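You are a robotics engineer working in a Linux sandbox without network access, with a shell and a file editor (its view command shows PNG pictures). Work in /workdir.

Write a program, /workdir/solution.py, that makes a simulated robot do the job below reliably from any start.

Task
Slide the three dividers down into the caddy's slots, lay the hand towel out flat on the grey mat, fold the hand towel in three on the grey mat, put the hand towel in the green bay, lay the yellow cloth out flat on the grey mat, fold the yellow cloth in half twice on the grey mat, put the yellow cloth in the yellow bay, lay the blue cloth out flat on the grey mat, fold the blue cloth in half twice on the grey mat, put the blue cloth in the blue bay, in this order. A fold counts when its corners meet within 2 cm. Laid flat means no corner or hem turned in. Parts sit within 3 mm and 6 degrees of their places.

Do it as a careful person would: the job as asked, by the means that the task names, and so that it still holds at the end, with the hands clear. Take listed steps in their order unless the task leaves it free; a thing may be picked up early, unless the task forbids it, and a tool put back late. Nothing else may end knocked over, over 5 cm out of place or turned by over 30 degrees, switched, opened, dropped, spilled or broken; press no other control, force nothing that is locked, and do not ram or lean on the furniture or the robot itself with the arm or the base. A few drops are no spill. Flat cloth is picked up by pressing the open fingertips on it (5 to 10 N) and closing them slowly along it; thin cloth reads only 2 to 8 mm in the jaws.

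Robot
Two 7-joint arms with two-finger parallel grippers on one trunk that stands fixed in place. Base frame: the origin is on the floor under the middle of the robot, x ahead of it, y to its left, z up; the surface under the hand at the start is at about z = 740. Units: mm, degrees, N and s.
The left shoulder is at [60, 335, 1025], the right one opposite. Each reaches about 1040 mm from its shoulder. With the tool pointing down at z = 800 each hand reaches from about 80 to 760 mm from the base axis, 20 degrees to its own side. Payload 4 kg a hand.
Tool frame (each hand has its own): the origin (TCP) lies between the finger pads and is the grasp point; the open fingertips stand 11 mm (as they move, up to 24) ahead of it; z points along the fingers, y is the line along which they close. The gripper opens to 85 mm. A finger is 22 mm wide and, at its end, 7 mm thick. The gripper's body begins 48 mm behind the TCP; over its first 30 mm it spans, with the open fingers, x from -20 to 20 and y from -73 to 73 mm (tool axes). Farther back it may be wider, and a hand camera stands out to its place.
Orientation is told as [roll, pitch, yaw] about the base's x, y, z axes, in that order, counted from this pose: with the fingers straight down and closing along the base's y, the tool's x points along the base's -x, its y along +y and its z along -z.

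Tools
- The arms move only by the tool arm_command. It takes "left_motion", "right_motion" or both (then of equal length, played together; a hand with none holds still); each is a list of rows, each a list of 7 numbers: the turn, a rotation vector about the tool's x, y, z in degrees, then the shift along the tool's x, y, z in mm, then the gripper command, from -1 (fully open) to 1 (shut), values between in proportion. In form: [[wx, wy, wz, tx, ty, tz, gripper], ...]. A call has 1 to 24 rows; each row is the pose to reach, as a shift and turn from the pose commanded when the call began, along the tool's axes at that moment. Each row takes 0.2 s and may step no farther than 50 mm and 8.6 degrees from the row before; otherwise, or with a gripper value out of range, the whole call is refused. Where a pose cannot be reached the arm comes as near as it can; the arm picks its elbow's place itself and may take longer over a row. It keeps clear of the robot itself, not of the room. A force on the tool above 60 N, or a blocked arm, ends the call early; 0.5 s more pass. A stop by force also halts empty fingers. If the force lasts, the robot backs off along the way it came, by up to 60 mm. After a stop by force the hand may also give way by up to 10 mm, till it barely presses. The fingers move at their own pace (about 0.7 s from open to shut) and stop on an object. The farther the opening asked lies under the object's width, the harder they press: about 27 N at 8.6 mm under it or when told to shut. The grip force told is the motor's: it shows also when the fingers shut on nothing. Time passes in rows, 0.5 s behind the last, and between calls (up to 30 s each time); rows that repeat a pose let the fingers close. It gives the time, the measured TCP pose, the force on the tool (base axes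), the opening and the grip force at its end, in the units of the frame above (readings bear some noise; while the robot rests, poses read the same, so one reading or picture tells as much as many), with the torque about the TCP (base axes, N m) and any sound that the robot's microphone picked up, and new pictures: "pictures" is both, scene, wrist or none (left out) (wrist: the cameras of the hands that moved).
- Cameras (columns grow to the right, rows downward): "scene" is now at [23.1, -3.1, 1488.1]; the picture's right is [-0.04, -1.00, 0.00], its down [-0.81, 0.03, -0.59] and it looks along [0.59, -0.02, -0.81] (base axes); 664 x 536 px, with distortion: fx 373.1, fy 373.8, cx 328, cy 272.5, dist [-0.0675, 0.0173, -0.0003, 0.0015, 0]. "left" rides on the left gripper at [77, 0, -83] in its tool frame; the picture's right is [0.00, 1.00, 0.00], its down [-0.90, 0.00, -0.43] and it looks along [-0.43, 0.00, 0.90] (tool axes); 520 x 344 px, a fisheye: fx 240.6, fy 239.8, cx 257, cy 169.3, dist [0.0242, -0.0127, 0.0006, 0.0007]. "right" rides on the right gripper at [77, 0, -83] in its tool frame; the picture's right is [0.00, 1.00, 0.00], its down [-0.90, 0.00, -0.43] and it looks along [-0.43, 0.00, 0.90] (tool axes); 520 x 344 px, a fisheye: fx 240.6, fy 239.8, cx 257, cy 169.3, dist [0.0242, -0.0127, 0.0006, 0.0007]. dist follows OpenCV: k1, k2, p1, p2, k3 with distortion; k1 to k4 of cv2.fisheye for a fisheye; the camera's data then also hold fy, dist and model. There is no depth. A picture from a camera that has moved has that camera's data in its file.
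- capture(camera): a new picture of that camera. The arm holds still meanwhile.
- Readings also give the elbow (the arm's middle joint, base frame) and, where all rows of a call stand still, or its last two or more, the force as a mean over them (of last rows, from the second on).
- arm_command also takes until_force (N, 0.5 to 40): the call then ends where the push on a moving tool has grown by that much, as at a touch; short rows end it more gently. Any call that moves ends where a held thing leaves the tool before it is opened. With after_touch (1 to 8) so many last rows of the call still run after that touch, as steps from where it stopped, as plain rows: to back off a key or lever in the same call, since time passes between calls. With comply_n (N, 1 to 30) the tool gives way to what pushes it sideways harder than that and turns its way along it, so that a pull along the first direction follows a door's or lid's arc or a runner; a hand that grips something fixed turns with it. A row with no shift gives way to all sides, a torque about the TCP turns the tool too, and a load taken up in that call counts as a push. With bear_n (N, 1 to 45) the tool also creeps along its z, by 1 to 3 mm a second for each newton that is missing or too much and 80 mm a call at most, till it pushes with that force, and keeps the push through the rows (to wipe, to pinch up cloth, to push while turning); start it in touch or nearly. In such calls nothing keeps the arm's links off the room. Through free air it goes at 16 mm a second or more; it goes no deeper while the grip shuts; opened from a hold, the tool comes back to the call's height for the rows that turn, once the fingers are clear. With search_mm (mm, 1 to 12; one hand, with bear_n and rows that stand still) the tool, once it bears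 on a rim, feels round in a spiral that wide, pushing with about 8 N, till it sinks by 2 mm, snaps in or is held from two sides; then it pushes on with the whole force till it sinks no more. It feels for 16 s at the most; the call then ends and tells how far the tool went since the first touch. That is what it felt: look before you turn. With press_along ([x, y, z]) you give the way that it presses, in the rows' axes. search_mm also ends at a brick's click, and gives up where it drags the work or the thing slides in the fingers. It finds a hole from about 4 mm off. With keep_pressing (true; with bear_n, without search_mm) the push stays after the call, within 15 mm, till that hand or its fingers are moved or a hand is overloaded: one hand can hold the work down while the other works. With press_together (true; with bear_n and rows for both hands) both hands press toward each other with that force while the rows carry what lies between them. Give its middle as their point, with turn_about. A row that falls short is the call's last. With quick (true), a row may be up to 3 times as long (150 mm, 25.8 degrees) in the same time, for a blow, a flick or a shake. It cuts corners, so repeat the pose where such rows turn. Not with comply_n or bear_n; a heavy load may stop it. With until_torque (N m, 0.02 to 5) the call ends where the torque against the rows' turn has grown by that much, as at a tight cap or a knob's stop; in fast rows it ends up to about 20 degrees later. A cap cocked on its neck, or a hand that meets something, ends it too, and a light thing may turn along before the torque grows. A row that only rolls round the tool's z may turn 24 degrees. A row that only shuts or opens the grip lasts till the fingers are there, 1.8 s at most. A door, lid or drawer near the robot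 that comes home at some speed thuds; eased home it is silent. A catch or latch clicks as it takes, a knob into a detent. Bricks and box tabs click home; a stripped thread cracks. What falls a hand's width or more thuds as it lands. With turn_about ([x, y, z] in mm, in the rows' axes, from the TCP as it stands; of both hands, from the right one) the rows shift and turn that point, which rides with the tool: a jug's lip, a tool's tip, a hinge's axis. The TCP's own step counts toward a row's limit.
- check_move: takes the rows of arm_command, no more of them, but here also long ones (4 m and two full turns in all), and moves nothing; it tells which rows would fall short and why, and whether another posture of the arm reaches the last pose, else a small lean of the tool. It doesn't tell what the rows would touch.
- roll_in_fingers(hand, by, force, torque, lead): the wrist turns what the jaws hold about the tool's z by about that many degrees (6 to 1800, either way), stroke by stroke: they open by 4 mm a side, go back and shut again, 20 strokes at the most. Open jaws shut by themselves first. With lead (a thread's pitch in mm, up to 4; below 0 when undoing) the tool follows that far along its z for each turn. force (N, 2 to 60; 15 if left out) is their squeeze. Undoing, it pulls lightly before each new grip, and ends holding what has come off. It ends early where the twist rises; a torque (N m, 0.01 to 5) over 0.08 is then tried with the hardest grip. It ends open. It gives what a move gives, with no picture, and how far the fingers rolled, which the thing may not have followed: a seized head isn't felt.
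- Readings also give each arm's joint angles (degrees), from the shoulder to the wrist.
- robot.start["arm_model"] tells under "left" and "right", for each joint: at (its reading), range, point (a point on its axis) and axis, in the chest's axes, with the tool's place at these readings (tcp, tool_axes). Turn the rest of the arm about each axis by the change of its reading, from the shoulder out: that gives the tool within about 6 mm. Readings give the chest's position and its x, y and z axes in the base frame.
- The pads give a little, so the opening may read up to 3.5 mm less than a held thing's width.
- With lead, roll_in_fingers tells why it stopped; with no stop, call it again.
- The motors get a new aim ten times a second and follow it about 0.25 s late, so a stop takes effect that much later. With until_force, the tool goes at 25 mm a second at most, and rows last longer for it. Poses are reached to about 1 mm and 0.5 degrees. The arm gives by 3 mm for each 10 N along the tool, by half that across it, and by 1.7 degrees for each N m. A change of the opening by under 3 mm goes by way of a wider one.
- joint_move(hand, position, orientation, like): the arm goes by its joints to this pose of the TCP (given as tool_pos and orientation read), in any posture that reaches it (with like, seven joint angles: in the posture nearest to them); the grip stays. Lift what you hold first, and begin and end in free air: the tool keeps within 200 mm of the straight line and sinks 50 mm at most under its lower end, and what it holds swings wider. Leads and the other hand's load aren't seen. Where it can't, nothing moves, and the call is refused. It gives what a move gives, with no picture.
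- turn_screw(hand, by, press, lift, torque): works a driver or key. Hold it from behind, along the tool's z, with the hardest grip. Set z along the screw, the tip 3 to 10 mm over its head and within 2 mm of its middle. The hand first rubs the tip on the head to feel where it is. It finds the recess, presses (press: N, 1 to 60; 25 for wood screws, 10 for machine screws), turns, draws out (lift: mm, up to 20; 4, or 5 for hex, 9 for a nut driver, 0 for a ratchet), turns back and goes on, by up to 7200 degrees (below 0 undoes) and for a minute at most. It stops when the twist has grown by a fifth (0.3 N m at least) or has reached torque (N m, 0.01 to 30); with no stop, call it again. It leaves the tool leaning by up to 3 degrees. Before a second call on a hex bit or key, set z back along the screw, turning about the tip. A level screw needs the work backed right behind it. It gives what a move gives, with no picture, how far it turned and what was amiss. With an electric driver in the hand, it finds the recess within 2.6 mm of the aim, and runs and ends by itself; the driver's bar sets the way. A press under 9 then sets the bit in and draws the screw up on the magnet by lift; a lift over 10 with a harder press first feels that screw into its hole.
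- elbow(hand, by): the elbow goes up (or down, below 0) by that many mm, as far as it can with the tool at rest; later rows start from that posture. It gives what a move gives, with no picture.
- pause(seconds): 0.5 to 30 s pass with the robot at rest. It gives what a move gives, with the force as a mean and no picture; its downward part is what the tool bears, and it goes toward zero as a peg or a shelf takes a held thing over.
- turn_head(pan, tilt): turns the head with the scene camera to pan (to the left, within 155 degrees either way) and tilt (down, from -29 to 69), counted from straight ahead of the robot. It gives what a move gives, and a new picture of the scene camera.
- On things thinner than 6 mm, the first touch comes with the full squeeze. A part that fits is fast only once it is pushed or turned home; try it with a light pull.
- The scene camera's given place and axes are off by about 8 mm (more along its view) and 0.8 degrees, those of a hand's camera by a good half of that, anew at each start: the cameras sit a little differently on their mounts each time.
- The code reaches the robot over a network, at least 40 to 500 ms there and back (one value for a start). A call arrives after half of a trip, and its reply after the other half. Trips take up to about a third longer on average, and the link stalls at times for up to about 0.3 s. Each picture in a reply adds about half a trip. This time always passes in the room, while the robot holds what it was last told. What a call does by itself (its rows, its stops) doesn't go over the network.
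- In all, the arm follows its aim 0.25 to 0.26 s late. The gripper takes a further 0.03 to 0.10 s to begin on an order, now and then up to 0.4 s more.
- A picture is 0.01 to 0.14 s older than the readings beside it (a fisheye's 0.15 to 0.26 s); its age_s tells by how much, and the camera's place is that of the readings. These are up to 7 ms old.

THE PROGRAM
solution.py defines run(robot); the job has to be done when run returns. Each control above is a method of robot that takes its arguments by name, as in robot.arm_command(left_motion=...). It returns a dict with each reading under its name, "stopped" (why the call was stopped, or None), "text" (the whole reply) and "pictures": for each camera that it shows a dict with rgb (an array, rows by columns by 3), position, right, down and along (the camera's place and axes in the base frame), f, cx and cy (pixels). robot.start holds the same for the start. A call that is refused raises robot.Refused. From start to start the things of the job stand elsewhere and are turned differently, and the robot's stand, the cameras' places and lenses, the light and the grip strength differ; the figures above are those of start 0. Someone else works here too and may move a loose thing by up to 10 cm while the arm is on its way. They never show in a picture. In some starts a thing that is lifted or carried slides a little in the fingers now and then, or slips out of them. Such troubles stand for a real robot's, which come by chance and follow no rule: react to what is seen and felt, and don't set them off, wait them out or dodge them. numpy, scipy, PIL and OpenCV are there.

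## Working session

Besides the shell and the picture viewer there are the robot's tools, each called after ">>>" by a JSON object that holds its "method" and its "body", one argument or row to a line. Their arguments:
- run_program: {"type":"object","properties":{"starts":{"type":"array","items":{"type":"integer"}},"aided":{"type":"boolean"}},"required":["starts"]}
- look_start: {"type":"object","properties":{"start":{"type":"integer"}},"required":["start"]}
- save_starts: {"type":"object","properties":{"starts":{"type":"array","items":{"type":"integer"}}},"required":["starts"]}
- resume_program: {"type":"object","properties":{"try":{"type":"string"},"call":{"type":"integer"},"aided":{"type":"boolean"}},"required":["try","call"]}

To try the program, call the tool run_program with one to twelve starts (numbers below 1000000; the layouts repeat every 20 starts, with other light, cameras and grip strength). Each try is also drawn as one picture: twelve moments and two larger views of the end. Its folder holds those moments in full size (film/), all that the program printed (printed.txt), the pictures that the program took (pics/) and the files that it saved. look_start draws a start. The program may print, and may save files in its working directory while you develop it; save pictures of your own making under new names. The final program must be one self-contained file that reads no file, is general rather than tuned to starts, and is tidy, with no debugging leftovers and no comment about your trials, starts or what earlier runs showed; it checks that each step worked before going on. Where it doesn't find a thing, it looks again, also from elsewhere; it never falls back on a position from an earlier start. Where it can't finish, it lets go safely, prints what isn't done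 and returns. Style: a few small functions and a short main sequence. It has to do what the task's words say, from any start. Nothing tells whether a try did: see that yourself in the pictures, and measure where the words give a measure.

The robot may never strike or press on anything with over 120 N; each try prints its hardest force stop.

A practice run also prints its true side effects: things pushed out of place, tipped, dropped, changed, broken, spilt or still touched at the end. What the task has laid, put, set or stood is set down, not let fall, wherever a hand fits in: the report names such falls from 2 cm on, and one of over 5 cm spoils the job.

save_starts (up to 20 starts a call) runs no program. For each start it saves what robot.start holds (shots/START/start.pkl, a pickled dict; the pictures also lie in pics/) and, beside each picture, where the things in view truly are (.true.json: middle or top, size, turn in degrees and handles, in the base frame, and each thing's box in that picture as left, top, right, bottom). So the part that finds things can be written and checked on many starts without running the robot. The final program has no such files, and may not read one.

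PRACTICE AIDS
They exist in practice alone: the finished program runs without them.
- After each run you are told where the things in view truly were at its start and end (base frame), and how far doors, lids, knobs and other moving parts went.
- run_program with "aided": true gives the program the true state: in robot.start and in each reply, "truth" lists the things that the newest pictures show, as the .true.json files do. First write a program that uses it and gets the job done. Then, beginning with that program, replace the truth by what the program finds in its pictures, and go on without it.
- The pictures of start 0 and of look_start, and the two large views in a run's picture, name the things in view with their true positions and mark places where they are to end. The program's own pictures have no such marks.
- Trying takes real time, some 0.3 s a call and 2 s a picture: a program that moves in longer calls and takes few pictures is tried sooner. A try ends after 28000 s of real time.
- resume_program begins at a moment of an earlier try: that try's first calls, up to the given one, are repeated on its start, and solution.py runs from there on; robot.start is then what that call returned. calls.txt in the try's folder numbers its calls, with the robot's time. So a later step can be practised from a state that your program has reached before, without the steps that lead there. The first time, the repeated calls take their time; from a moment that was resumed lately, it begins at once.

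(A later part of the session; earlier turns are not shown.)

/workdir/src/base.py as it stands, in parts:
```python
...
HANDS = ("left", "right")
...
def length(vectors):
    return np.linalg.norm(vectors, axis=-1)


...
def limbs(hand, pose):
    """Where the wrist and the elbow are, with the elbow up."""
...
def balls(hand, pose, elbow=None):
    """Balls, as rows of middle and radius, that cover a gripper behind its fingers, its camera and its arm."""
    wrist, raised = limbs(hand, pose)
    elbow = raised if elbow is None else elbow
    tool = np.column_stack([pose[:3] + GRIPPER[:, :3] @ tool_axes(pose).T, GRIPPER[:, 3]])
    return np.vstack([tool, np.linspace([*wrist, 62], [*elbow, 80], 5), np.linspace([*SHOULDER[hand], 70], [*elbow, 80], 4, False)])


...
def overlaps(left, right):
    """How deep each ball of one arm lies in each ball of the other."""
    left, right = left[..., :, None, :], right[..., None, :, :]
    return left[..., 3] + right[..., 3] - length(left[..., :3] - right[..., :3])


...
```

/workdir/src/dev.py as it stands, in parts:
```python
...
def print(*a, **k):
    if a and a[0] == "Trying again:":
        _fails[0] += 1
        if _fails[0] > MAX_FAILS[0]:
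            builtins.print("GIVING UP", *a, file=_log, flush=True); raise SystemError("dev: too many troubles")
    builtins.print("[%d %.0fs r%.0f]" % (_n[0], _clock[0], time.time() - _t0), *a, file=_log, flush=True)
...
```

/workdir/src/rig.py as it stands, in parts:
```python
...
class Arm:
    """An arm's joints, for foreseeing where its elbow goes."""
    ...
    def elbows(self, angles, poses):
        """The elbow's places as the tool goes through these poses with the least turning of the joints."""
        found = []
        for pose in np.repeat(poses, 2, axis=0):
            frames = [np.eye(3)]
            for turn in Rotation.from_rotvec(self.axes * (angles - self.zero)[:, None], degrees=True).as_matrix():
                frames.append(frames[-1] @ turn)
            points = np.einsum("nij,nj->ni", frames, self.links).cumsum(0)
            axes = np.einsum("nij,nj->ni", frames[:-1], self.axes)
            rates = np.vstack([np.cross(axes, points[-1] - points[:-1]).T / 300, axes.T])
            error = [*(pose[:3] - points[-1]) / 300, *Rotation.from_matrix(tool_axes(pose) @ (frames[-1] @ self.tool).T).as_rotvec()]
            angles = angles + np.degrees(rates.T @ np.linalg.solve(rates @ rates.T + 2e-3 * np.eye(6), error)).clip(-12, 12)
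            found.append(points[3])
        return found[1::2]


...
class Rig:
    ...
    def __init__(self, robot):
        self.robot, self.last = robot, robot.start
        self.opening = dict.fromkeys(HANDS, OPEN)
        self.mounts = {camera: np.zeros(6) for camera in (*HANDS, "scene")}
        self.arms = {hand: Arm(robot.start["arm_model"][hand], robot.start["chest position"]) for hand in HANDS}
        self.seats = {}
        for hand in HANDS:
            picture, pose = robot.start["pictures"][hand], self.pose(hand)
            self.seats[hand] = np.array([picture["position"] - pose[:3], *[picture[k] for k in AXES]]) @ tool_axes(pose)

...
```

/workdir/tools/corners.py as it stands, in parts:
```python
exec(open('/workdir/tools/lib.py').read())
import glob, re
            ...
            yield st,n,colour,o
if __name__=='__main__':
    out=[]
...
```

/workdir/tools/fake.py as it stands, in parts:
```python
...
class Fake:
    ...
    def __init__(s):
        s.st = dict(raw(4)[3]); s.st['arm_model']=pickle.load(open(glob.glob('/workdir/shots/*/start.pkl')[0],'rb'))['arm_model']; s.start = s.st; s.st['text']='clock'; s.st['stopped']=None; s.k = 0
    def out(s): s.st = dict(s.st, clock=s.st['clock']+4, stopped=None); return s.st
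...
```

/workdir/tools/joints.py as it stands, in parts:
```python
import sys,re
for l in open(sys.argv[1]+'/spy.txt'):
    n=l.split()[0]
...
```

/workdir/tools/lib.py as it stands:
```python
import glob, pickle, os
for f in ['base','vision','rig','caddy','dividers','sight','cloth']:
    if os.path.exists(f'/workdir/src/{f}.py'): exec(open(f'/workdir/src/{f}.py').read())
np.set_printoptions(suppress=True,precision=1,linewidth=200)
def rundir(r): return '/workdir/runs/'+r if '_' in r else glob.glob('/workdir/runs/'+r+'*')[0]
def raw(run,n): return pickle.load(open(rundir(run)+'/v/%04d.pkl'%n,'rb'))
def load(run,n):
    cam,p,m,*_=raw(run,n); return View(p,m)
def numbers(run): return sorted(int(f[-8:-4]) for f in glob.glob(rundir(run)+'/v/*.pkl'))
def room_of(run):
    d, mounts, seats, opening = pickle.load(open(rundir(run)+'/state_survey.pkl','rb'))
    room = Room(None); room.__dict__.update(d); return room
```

```bash
cd /workdir && cat runs/01[3-6]*/log.txt | grep "STOP" | sed 's/^\[[^]]*\] //' | sed 's/[0-9.-]\+/N/g' | sort | uniq -c | sort -rn | head; echo; cat runs/01[3-6]*/log.txt | grep "TEXT" | sed 's/^\[[^]]*\] //' | sed 's/[0-9.-]\+/N/g' | cut -c1-220 | sort | uniq -c | sort -rn | head -20; echo; grep -h -A3 "STOW" runs/01[34]*/log.txt | cut -c1-230 | head -40; grep -n "slant" exp/e2.py exp/e3.py exp/e4.py | cut -c1-200
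```

```text
     41 STOP stopped in row N (right hand): the held thing left the tool; the commanded pose is now the measured one
     37 STOP stopped in row N (left hand): the held thing left the tool; the commanded pose is now the measured one
     28 STOP stopped in row N (right hand): the arm was blocked (hand on the other arm); the commanded pose is now the measured one
     16 STOP stopped in row N (left hand): the force on the tool passed its limit at N N (the readings are from after the stop) (hand on the other arm); the commanded pose is now the measured one
     12 STOP stopped in row N (left hand): the arm was blocked (arm near the other arm); the commanded pose is now the measured one
     11 STOP stopped in row N (right hand): the force on the tool passed its limit at N N (the readings are from after the stop) (hand on the other arm); the commanded pose is now the measured one
      4 STOP stopped in row N (left hand): the arm was blocked (hand on the other arm); the commanded pose is now the measured one
      2 STOP stopped in row N (left hand): the force on the tool passed its limit at N N (the readings are from after the stop); the commanded pose is now the measured one
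      1 STOP stopped in row N (right hand): the force on the tool passed its limit at N N (the readings are from after the stop); the commanded pose is now the measured one
      1 STOP stopped in row N (right hand): the arm was blocked; the commanded pose is now the measured one

    516 TEXT ['hardest press of base, trunk or arm so far: N N']
     23 TEXT ['the right forearm leant on something, up to N N', 'hardest press of base, trunk or arm so far: N N']
      3 TEXT ['the left forearm leant on something, up to N N']
      3 TEXT ['the left forearm leant on something, up to N N', 'hardest press of base, trunk or arm so far: N N']
      2 TEXT ['the right wrist leant on something, up to N N']
      1 TEXT ['the right upper arm leant on something, up to N N', 'hardest press of base, trunk or arm so far: N N']
      1 TEXT ['stopped (left hand): the arm was blocked (hand on the other arm); the commanded pose is now the measured one']

[260 599s r1646] STOW 0.0 {'right': array([485.3, 185.7, 740.9,  -8. ,   0. ,  -1.6])}
[266 612s r1674] PINCH right stay True tilt [-8.  0.] pressed [-0.8, 2.9, -0.3, np.float64(6.2)] shut 7.1 lifted 4.5
[274 626s r1719] STOWED blue
[279 633s r1731] FLAT? [ -90.7 -100.2 -131.  -158.9] 15.7 0.258
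[279 633s r1740] PLAN (np.float64(0.01), np.float64(42.3)) {'right': array([ 728.7, -237.7,  740.9,    4. ,    0. ,  171.5])}
[285 656s r1790] PINCH right stay False tilt [4. 0.] pressed [1.3, 2.0, -2.0, np.float64(6.0)] shut 3.3 lifted 3.3
--
[92 233s r665] STOW 29.1 {'left': array([ 273. ,  196.7,  741.1,   -8. ,    0. , -266.7]), 'right': array([495. , 205.3, 741.1,  -8. ,   0. , -88.9])}
[98 248s r714] PINCH left stay True tilt [ -8.  -12.4] pressed [0.8, 0.3, 3.3, np.float64(8.5)] shut 7.5 lifted 7.3
[98 248s r714] PINCH right stay True tilt [-8.   1.8] pressed [-0.3, 0.7, 1.2, np.float64(6.8)] shut 6.7 lifted 6.7
[99 253s r749] STOP stopped in row 9 (left hand): the arm was blocked (arm near the other arm); the commanded pose is now the measured one
--
[266 625s r2212] STOW 8.2 {'left': array([ 290.9,  217.9,  741.1,   -4. ,    0. , -263.2]), 'right': array([514. , 232.1, 741.1,  -4. ,   0. , -86.5])}
[272 640s r2255] PINCH left stay True tilt [-4.  -8.2] pressed [0.5, 0.3, 3.4, np.float64(6.7)] shut 5.8 lifted 5.2
[272 640s r2255] PINCH right stay True tilt [-4.   6.2] pressed [0.5, 0.2, 3.2, np.float64(5.6)] shut 8.5 lifted 7.6
[273 642s r2270] STOP stopped in row 7 (left hand): the arm was blocked (arm near the other arm); the commanded pose is now the measured one
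--
[66 166s r478] STOW 2.5 {'left': array([ 301. ,  194.6,  740.9,   -4. ,    0. , -266. ]), 'right': array([523.1, 204.4, 740.9,  -4. ,   0. , -85.6])}
[72 180s r527] PINCH left stay True tilt [-4. -3.] pressed [2.0, -0.9, 3.5, np.float64(6.4)] shut 7.7 lifted 6.2
[72 180s r527] PINCH right stay True tilt [-4.   2.8] pressed [-1.6, 1.8, 3.4, np.float64(6.1)] shut 6.7 lifted 6.0
[73 182s r541] STOP stopped in row 7 (left hand): the arm was blocked (arm near the other arm); the commanded pose is now the measured one
--
[148 353s r1053] STOW 0.1 {'left': array([ 468.6,  196. ,  741. ,    8. ,    0. , -166.9])}
[155 369s r1120] PINCH left stay False tilt [8. 0.] pressed [-0.5, 1.3, 0.3, np.float64(8.6)] shut 3.3 lifted 2.4
[164 383s r1177] STOWED blue
[169 390s r1187] FLAT? [-176.4  -95.6  -86.5 -114.1] 20.0 0.262
[169 390s r1196] PLAN (np.float64(0.01), np.float64(42.5)) {'right': array([ 729.8, -236.2,  741. ,    4. ,    0. ,  172.2])}
[176 410s r1241] PINCH right stay True tilt [4. 0.] pressed [2.5, 3.0, -1.9, np.float64(6.6)] shut 3.2 lifted 3.2
--
[157 398s r1260] STOW 2.0 {'left': array([ 300. ,  183. ,  741.3,   -4. ,    0. , -268.3]), 'right': array([520. , 196.5, 741.3,  -4. ,   0. , -88. ])}
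[158 403s r1265] TEXT ['hardest press of base, trunk or arm so far: 50 N']
[159 404s r1266] TEXT ['hardest press of base, trunk or arm so far: 50 N']
[160 406s r1272] TEXT ['hardest press of base, trunk or arm so far: 50 N']
--
[322 748s r2344] STOW 4.9 {'left': array([ 310.7,  214.3,  741.3,   -8. ,    0. , -275.2]), 'right': array([531.1, 187.4, 741.3,  -8. ,   0. , -97.7])}
[323 754s r2348] TEXT ['hardest press of base, trunk or arm so far: 50 N']
[324 755s r2350] TEXT ['hardest press of base, trunk or arm so far: 50 N']
[325 757s r2354] TEXT ['hardest press of base, trunk or arm so far: 50 N']
--
[335 777s r2428] STOWED green
exp/e3.py:9:    def style(slant=(4,)):
exp/e3.py:11:                     slant=int(rng.choice(slant)), pics=rng.random() < 0.3)
exp/e3.py:32:                    o = folded(colour, fold(room, o, -90, 1, STYLE["slant"], 0, int(rng.choice([1, 2]))), 0, (123, 123)); style((4, 8))
exp/e4.py:6:    return "h%d a%d l%d g%d t%d %s" % (HEM, ASIDE, STYLE["lean"], STYLE["gape"], STYLE["slant"], "film" if STYLE.get("film") else "")
exp/e4.py:168:        STYLE.update(stay=True, lean=int(rng.choice([20, 35])), gape=30, stroke=0, slant=4, film=vary and rng.random() < 0.35)
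```

```bash
cd /workdir && grep -h -A1 "STOW" runs/016*/log.txt | grep -v "^--" | cut -c1-140 | head -50; ls runs | head -80 | tr '\n' ' '
```

```text
[142 366s r893] STOW one 48.0 0.1
[149 378s r923] PINCH left tilt [-4.  0.] shut 5.9 lifted 3.6
[158 396s r959] STOW one 58.0 0.1
[165 408s r998] PINCH left tilt [-4.  0.] shut 6.0 lifted 3.6
[115 306s r688] STOW corner 58.0 1.2
[122 322s r729] PINCH left tilt [-4.  0.] shut 4.7 lifted 4.7
[167 430s r993] STOW one 48.0 0.1
[174 442s r1027] PINCH left tilt [-4.  0.] shut 3.2 lifted 3.2
[183 460s r1070] STOW one 48.0 0.1
[190 473s r1096] PINCH left tilt [-4.  0.] shut 3.2 lifted 3.2
[92 232s r499] STOW one 48.0 0.1
[99 246s r524] PINCH left tilt [-4.  0.] shut 6.6 lifted 3.4
[108 265s r553] STOW one 58.0 0.0
[115 278s r574] PINCH left tilt [-4.  0.] shut 14.4 lifted 13.7
[93 229s r538] STOW two 48.0 7.9
[101 247s r581] PINCH left tilt [ -4.  -17.2] shut 4.5 lifted 2.6
[110 267s r653] STOW corner 58.0 0.3
[117 280s r691] PINCH left tilt [-4.  0.] shut 6.0 lifted 5.2
[70 170s r383] STOW corner 58.0 0.3
[77 183s r413] PINCH left tilt [-4.  0.] shut 6.9 lifted 4.9
[219 558s r1337] STOW two 48.0 8.2
[226 575s r1377] PINCH left tilt [ -4.  -17.3] shut 2.5 lifted 2.5
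[235 595s r1444] STOW one 58.0 0.1
[242 607s r1477] PINCH left tilt [-4.  0.] shut 7.9 lifted 6.1
[176 461s r1072] STOW corner 48.0 0.5
[183 475s r1099] PINCH left tilt [-4.  0.] shut 7.0 lifted 7.0
[192 494s r1157] STOW one 58.0 0.2
[199 508s r1190] PINCH left tilt [-4.  0.] shut 14.6 lifted 10.7
[111 282s r713] STOW two 58.0 6.6
[119 305s r770] PINCH left tilt [-4.  -7.6] shut 3.8 lifted 3.6
[106 266s r591] STOW two 58.0 6.7
[114 288s r641] PINCH left tilt [-4.  -5.1] shut 6.2 lifted 2.1
[124 312s r699] STOW one 58.0 0.2
[131 327s r747] PINCH left tilt [-4.  0.] shut 6.9 lifted 4.8
[207 518s r1178] STOW corner 58.0 0.2
[214 531s r1212] PINCH left tilt [-4.  0.] shut 8.2 lifted 7.4
[223 550s r1264] STOW corner 48.0 0.0
[230 563s r1299] PINCH left tilt [-4.  0.] shut 2.2 lifted 2.2
[97 256s r591] STOW corner 58.0 0.4
[104 271s r633] PINCH left tilt [-4. -0.] shut 5.2 lifted 4.9
[113 292s r698] STOW corner 58.0 0.1
[120 306s r735] PINCH left tilt [-4.  0.] shut 6.6 lifted 6.1
[101 250s r526] STOW corner 48.0 0.4
[108 262s r570] PINCH left tilt [-4.  0.] shut 5.9 lifted 5.9
[117 279s r632] STOW one 58.0 0.3
[124 292s r668] PINCH left tilt [-4.  0.] shut 15.8 lifted 4.9
[293 715s r1697] STOW two 48.0 9.0
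[300 730s r1727] PINCH left tilt [ -4.  -18.6] shut 3.6 lifted 3.6
[309 750s r1777] STOW one 58.0 0.0
[316 762s r1802] PINCH left tilt [-4.  0.] shut 15.6 lifted 14.3
002_start1 003_start0 004_start0 005_start0 005_start21 006_start0 007_start0 008_start0 008_start103 008_start104 008_start107 008_start112 008_start115 009_start0 009_start103 009_start104 009_start112 009_start115 010_start106 010_start111 010_start119 010_start201 010_start202 010_start203 010_start204 010_start205 010_start206 010_start207 010_start208 010_start209 011_start207 012_start208 013_start106 013_start111 013_start119 013_start201 013_start202 013_start203 013_start204 013_start205 013_start206 013_start207 013_start208 013_start209 014_start106 014_start111 014_start119 014_start201 014_start202 014_start203 014_start204 014_start205 014_start206 014_start207 014_start208 014_start209 015_start106 015_start111 015_start119 015_start201 015_start202 015_start203 015_start204 015_start205 015_start206 015_start207 015_start208 015_start209 016_start106 016_start111 016_start119 016_start201 016_start202 016_start203 016_start204 016_start205 016_start206 016_start207 016_start208 016_start209 
```

```bash
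cd /workdir && grep -H "other arm\|leant" runs/01[56]*/log.txt | cut -c1-200 | sed 's/the commanded pose.*//' | head -40
```

```text
runs/015_start106/log.txt:[236 584s r1327] STOP stopped in row 1 (left hand): the arm was blocked (hand on the other arm); 
runs/015_start111/log.txt:[84 218s r514] TEXT ['stopped (left hand): the arm was blocked (hand on the other arm); 
runs/015_start111/log.txt:[84 218s r514] STOP stopped (left hand): the arm was blocked (hand on the other arm); 
runs/015_start111/log.txt:[94 246s r582] TEXT ['the right upper arm leant on something, up to 53 N', 'hardest press of base, trunk or arm so far: 46 N']
runs/015_start119/log.txt:[124 318s r680] TEXT ['the right wrist leant on something, up to 22 N']
runs/015_start201/log.txt:[135 343s r721] STOP stopped in row 2 (left hand): the arm was blocked (arm near the other arm); 
runs/015_start202/log.txt:[235 599s r1348] STOP stopped in row 1 (left hand): the arm was blocked (hand on the other arm); 
runs/015_start203/log.txt:[49 120s r276] STOP stopped in row 2 (left hand): the arm was blocked (arm near the other arm); 
runs/015_start203/log.txt:[113 261s r590] STOP stopped in row 1 (left hand): the arm was blocked (hand on the other arm); 
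runs/015_start203/log.txt:[150 336s r730] STOP stopped in row 1 (left hand): the arm was blocked (arm near the other arm); 
runs/015_start203/log.txt:[171 388s r855] STOP stopped in row 3 (left hand): the arm was blocked (arm near the other arm); 
runs/015_start203/log.txt:[242 558s r1210] STOP stopped in row 1 (left hand): the arm was blocked (hand on the other arm); 
runs/015_start204/log.txt:[90 213s r488] STOP stopped in row 2 (left hand): the arm was blocked (arm near the other arm); 
runs/015_start209/log.txt:[22 71s r133] STOP stopped in row 11 (right hand): the arm was blocked (hand on the other arm); 
runs/015_start209/log.txt:[23 72s r134] STOP stopped in row 2 (right hand): the force on the tool passed its limit at 71 N (the readings are from after the stop) (hand on the other arm); the commanded
runs/015_start209/log.txt:[37 108s r165] STOP stopped in row 3 (left hand): the force on the tool passed its limit at 63 N (the readings are from after the stop) (hand on the other arm); the commanded
runs/015_start209/log.txt:[38 109s r166] TEXT ['the right forearm leant on something, up to 118 N', 'hardest press of base, trunk or arm so far: 112 N']
runs/015_start209/log.txt:[38 109s r166] STOP stopped in row 2 (right hand): the force on the tool passed its limit at 74 N (the readings are from after the stop) (hand on the other arm); the commande
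runs/015_start209/log.txt:[39 110s r168] TEXT ['the right forearm leant on something, up to 17 N', 'hardest press of base, trunk or arm so far: 112 N']
runs/015_start209/log.txt:[40 113s r171] TEXT ['the right forearm leant on something, up to 21 N', 'hardest press of base, trunk or arm so far: 112 N']
runs/015_start209/log.txt:[41 118s r180] TEXT ['the right forearm leant on something, up to 11 N', 'hardest press of base, trunk or arm so far: 112 N']
runs/015_start209/log.txt:[42 119s r183] TEXT ['the right forearm leant on something, up to 11 N', 'hardest press of base, trunk or arm so far: 112 N']
runs/015_start209/log.txt:[43 126s r193] TEXT ['the right forearm leant on something, up to 5 N', 'hardest press of base, trunk or arm so far: 112 N']
runs/015_start209/log.txt:[49 142s r221] STOP stopped in row 11 (right hand): the force on the tool passed its limit at 60 N (the readings are from after the stop) (hand on the other arm); the command
runs/015_start209/log.txt:[50 144s r222] STOP stopped in row 2 (right hand): the force on the tool passed its limit at 64 N (the readings are from after the stop) (hand on the other arm); the commande
runs/015_start209/log.txt:[63 179s r276] STOP stopped in row 11 (right hand): the arm was blocked (hand on the other arm); 
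runs/015_start209/log.txt:[64 180s r277] STOP stopped in row 2 (right hand): the force on the tool passed its limit at 68 N (the readings are from after the stop) (hand on the other arm); the commande
runs/015_start209/log.txt:[77 212s r321] STOP stopped in row 11 (right hand): the arm was blocked (hand on the other arm); 
runs/015_start209/log.txt:[78 214s r323] STOP stopped in row 2 (right hand): the force on the tool passed its limit at 70 N (the readings are from after the stop) (hand on the other arm); the commande
runs/015_start209/log.txt:[92 250s r371] STOP stopped in row 3 (left hand): the force on the tool passed its limit at 61 N (the readings are from after the stop) (hand on the other arm); the commanded
runs/015_start209/log.txt:[93 251s r372] TEXT ['the right forearm leant on something, up to 136 N', 'hardest press of base, trunk or arm so far: 120 N']
runs/015_start209/log.txt:[93 251s r372] STOP stopped in row 2 (right hand): the force on the tool passed its limit at 86 N (the readings are from after the stop) (hand on the other arm); the commande
runs/015_start209/log.txt:[94 252s r373] TEXT ['the right forearm leant on something, up to 9 N', 'hardest press of base, trunk or arm so far: 120 N']
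runs/015_start209/log.txt:[95 253s r374] TEXT ['the right forearm leant on something, up to 66 N', 'hardest press of base, trunk or arm so far: 120 N']
runs/015_start209/log.txt:[95 253s r374] STOP stopped in row 1 (right hand): the arm was blocked (hand on the other arm); 
runs/015_start209/log.txt:[96 254s r375] TEXT ['the right forearm leant on something, up to 5 N', 'hardest press of base, trunk or arm so far: 120 N']
runs/015_start209/log.txt:[105 278s r405] STOP stopped in row 11 (right hand): the arm was blocked (hand on the other arm); 
runs/015_start209/log.txt:[118 311s r442] STOP stopped in row 3 (right hand): the force on the tool passed its limit at 60 N (the readings are from after the stop) (hand on the other arm); the command
runs/015_start209/log.txt:[119 313s r444] TEXT ['the right forearm leant on something, up to 189 N', 'hardest press of base, trunk or arm so far: 180 N']
runs/015_start209/log.txt:[119 313s r444] STOP stopped in row 2 (right hand): the force on the tool passed its limit at 90 N (the readings are from after the stop) (hand on the other arm); the command
```

```bash
cd /workdir && grep -H "other arm\|leant" runs/016*/log.txt | cut -c1-170 | sed 's/the commanded pose.*//' | head -30; echo; grep -H "ROUTE" runs/016*/log.txt | cut -c1-330 | head
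```

```text
runs/016_start203/log.txt:[243 572s r1296] STOP stopped in row 14 (left hand): the arm was blocked (arm near the other arm); 
runs/016_start203/log.txt:[263 616s r1370] STOP stopped in row 2 (left hand): the arm was blocked (arm near the other arm); 
runs/016_start204/log.txt:[111 267s r625] TEXT ['the left forearm leant on something, up to 153 N']
runs/016_start204/log.txt:[111 267s r625] STOP stopped in row 4 (right hand): the arm was blocked (hand on the other arm); 
runs/016_start204/log.txt:[112 270s r637] TEXT ['the left forearm leant on something, up to 8 N']

runs/016_start106/log.txt:[191 458s r1125] ROUTE 18 [array([398.2, 374.5, 918.2,   0.4,  10. , 179.7]), array([ 339.6, -200.2, 1000.3,    0. ,    0. ,  -30. ])] {'left': array([ 525.4,  288.6,  823.7,   -4. ,   -5.5, -188.7]), 'right': array([411.6, 312.3, 823.7,   4. ,  -5.5,  -7.3])}
runs/016_start106/log.txt:[205 494s r1204] ROUTE 29 [array([ 435.5,  239.4,  989.4,    0.1,   10.2, -179.8]), array([ 341.4, -201.6,  997.6,    0. ,    0.3,  -30.1])] {'left': array([ 566.3,  116.1,  823.8,   -4. ,   -1.2, -182.7]), 'right': array([441.7, 121.9, 823.6,   4. ,  -7.3,   7.1])}
runs/016_start106/log.txt:[209 509s r1228] ROUTE 35 [array([ 428.8,  210.8,  925.8,   -0.2,   10. , -180. ]), array([ 341.2, -199.3, 1000.3,    0. ,   -0.1,  -30.2])] {'left': array([ 567.7,  116.6,  823.7,   -4. ,   -2.3, -181.1]), 'right': array([438.4, 123.5, 823.6,   4. ,  -6.9, -22.2])}
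runs/016_start106/log.txt:[213 521s r1252] ROUTE 39 [array([430.5, 210.2, 927.7,  -0.2,  10. , 180. ]), array([ 339.4, -200.4,  999.3,    0. ,    0.2,  -29.9])] {'left': array([ 567.3,  112.6,  823.7,   -4. ,   -2.3, -180. ]), 'right': array([437.1, 119.1, 823.6,   4. ,  -6.7, -21.3])}
runs/016_start106/log.txt:[217 536s r1278] ROUTE 38 [array([431. , 208.7, 927.6,  -0.1,  10. , 180. ]), array([ 339.2, -200.1,  999.1,   -0.3,   -0.2,  -30.1])] {'left': array([ 567.5,  116.5,  823.7,   -4. ,   -2.3, -182.8]), 'right': array([438.6, 123.4, 823.6,   4. ,  -7.1, -24.1])}
runs/016_start111/log.txt:[51 137s r327] ROUTE 38 [array([ 449.2,  211. ,  916.3,    0. ,    9.9, -165.1]), array([ 340.5, -199.6,  999.7,    0. ,    0.1,  -29.9])] {'left': array([ 513. ,   90. ,  823.7,   -4. ,   -3.5, -228.7]), 'right': array([465.6, 236.6, 822.5,   4. , -18.8, -40.2])}
runs/016_start111/log.txt:[136 354s r818] ROUTE 10 [array([360.6, 267.2, 879.3,   0. ,   9.9, 164.9]), array([ 341.2, -199.6, 1000.3,    0. ,   -0.1,  -30.1])] {'left': array([ 483.3,  278.1,  823.8,   -4. ,    0. , -113.9]), 'right': array([359.6, 220.6, 823.8,   4. ,   0. , -15.8])}
runs/016_start111/log.txt:[151 396s r950] ROUTE 32 [array([ 378. ,  256.8,  991.2,    0. ,   10.2, -180. ]), array([ 339.1, -199.2,  999.8,    0.1,   -0.2,  -29.6])] {'left': array([ 506.2,  123.2,  823.8,   -4. ,   -1.5, -147. ]), 'right': array([382.6, 134.6, 823.8,   4. ,  -1.7, -25.4])}
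runs/016_start111/log.txt:[219 572s r1363] ROUTE 12 [array([346. , 417.7, 919.8,   0.1,  10.2, 179.9]), array([ 340.4, -199.9, 1000.2,   -0.2,   -0.1,  -30.2])] {'left': array([ 476.6,  388.2,  823.8,   -4. ,   -1.3, -130.2]), 'right': array([371.3, 311.4, 823.8,   4. ,  -1.4,  35.2])}
runs/016_start111/log.txt:[266 702s r1707] ROUTE 8 [array([377.5, 291.3, 988.6,  -0.2,  10.1, 179.8]), array([ 338. , -198.2,  999.1,    0.2,   -0.2,  -29.9])] {'left': array([518. , 339.1, 823.2,   4. ,  12.8, 173. ]), 'right': array([ 320.2,  332.1,  823.6,   -3.6,   -7.8, -357.2])}
```

```bash
cd /workdir && cat > /tmp/col.py <<'EOF'
exec(open('/workdir/tools/lib.py').read())
import re, ast
st=pickle.load(open(glob.glob('/workdir/shots/*/start.pkl')[0],'rb'))
arms={h:Arm(st['arm_model'][h], st['chest position']) for h in HANDS}
def elbow_of(h, ang):
    a=arms[h]; frames=[np.eye(3)]
    for turn in Rotation.from_rotvec(a.axes*(np.array(ang)-a.zero)[:,None],degrees=True).as_matrix(): frames.append(frames[-1]@turn)
    return np.einsum("nij,nj->ni",frames,a.links).cumsum(0)[3]
names=['tcp','g+','g-','cam','body','conn','b2','b3','b4','wr','f1','f2','f3','elb','sh','u1','u2','u3']
def states(run):
    cur={}
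    for l in open(rundir(run)+'/spy.txt'):
        n=int(l.split()[0]); opts=l[l.index('{'):l.index('}')+1]
        hs=[h for h in HANDS if h+'_motion' in opts or "'hand': '%s'"%h in opts]
        tup=re.findall(r'\(\[.*?\]\)',l[l.index('}'):])
        for h,t in zip(hs,tup): cur[h]=ast.literal_eval(t)
        yield n,dict(cur),l
def report(n,cur):
    P={h:np.array(cur[h][0]+cur[h][1]) for h in HANDS}
    E={h:elbow_of(h,cur[h][5]) for h in HANDS}
    o=overlaps(*[balls(h,P[h],E[h]) for h in HANDS]); i,j=np.unravel_index(o.argmax(),o.shape)
    o2=overlaps(*[balls(h,P[h]) for h in HANDS])
    return o.max(), '%d L %s R %s true %.0f (%s-%s) ideal %.0f drift %s'%(n,P['left'].round(),P['right'].round(),o.max(),names[i],names[j],o2.max(),[int(length(E[h]-limbs(h,P[h])[1])) for h in HANDS])
if __name__=='__main__':
  for run,ns in (('016_start203',(242,243,261,262,263)),('016_start204',(109,110,111,112)),('015_start106',(235,236)),('015_start201',(134,135)),('015_start202',(234,235)),('015_start203',(48,49,112,113,149,150,170,171,241,242)),('015_start204',(89,90))):
    print(run)
    for n,cur,l in states(run):
        if n in ns: print('  ',report(n,cur)[1], 'STOP' if 'other arm' in l else '')
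EOF
python3 /tmp/col.py
```

```text
016_start203
   243 L [328.  42. 836.   4.   1.  21.] R [500. -36. 843.   4.   1.  -8.] true 16 (wr-f2) ideal -29 drift [114, 155] STOP
   261 L [314.  55. 773.   4.   0.  10.] R [539.  88. 773.   4.   0.  -8.] true 23 (f1-f3) ideal -20 drift [43, 61] 
   262 L [338.   9. 914. -10.  -1.  36.] R [514. 126. 914.   5.  -1.  18.] true 31 (wr-f3) ideal 9 drift [13, 39] 
   263 L [338.  10. 915. -10.  -1.  36.] R [512. 128. 917.   5.  -1.  18.] true 15 (wr-f2) ideal 10 drift [13, 11] STOP
016_start204
   109 L [ 454.  248. 1067.    4.  -12. -136.] R [ 348.  197. 1064.   -4.    7. -132.] true 9 (conn-cam) ideal 9 drift [53, 21] 
   110 L [ 453.  248. 1067.    4.  -12. -135.] R [ 347.  197. 1065.   -4.    7. -132.] true 9 (conn-cam) ideal 9 drift [54, 19] STOP
   111 L [ 469.  284. 1073.    6.  -10. -142.] R [ 351.  243. 1069.   -4.    7. -138.] true 19 (f2-wr) ideal 8 drift [54, 19] STOP
   112 L [ 410.  229.  809.    6.  -10. -142.] R [ 293.  187.  802.   -4.    7. -138.] true 6 (conn-cam) ideal 6 drift [61, 26] 
015_start106
   235 L [412. 271. 884. -29.  -6. -86.] R [428. 181. 874.  31.  -9.  99.] true 23 (conn-conn) ideal 23 drift [305, 24] 
   236 L [412. 272. 884. -30.  -6. -85.] R [431. 184. 874.  30. -10.  99.] true 21 (conn-conn) ideal 21 drift [303, 28] STOP
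015_start201
   134 L [530.  80. 866. -35.  -0. 180.] R [ 355.   25.  892.  -28.   -0. -151.] true 50 (f1-wr) ideal 53 drift [12, 198] 
   135 L [ 530.   82.  866.  -35.    0. -180.] R [ 355.   24.  892.  -28.   -0. -150.] true 51 (f1-wr) ideal 53 drift [11, 197] STOP
015_start202
   234 L [431. 266. 882. -29.  -4. -87.] R [439. 173. 868.  31.  -8.  97.] true 25 (conn-conn) ideal 25 drift [345, 24] 
   235 L [431. 267. 881. -29.  -5. -87.] R [441. 175. 869.  30.  -9.  96.] true 23 (conn-conn) ideal 23 drift [344, 27] STOP
015_start203
   48 L [ 532.   13.  868.  -35.   -0. -180.] R [ 347.  -40.  899.  -26.    0. -141.] true 47 (f1-wr) ideal 57 drift [41, 199] 
   49 L [ 529.   17.  871.  -34.    0. -180.] R [ 347.  -44.  901.  -26.    0. -138.] true 52 (f1-wr) ideal 62 drift [44, 200] STOP
   112 L [495. 181. 866. -19.  -2. -90.] R [492.  81. 862.  21.  -2.  89.] true 30 (conn-conn) ideal 30 drift [306, 18] 
   113 L [495. 181. 866. -19.  -3. -90.] R [493.  82. 862.  21.  -2.  89.] true 29 (conn-conn) ideal 29 drift [306, 19] STOP
   149 L [511.  33. 879. -31.  -4. 179.] R [ 371.  -73.  921.  -21.    3. -119.] true 56 (f1-b4) ideal 59 drift [10, 304] 
   150 L [511.  32. 879. -31.  -4. 179.] R [ 371.  -73.  921.  -21.    3. -119.] true 56 (f1-b4) ideal 59 drift [10, 304] STOP
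   170 L [532.  18. 866. -35.   0. 180.] R [ 324.  -30.  891.  -27.    0. -148.] true 36 (f1-wr) ideal 34 drift [9, 211] 
   171 L [523.  24. 874. -33.   1. 180.] R [ 324.  -39.  897.  -26.    0. -142.] true 45 (f1-wr) ideal 43 drift [9, 218] STOP
   241 L [419. 195. 902. -20.  -4. -88.] R [411.  98. 910.  32.  -4.  94.] true 27 (conn-conn) ideal 27 drift [205, 9] 
   242 L [419. 196. 902. -20.  -5. -88.] R [412.  98. 911.  32.  -4.  94.] true 24 (conn-conn) ideal 24 drift [204, 9] STOP
015_start204
   89 L [531.  64. 866. -35.  -0. 180.] R [ 352.   16.  892.  -28.    0. -151.] true 50 (f1-wr) ideal 53 drift [14, 195] 
   90 L [530.  66. 866. -35.  -0. 180.] R [ 351.   15.  892.  -28.    0. -150.] true 48 (f1-wr) ideal 52 drift [14, 195] STOP
```

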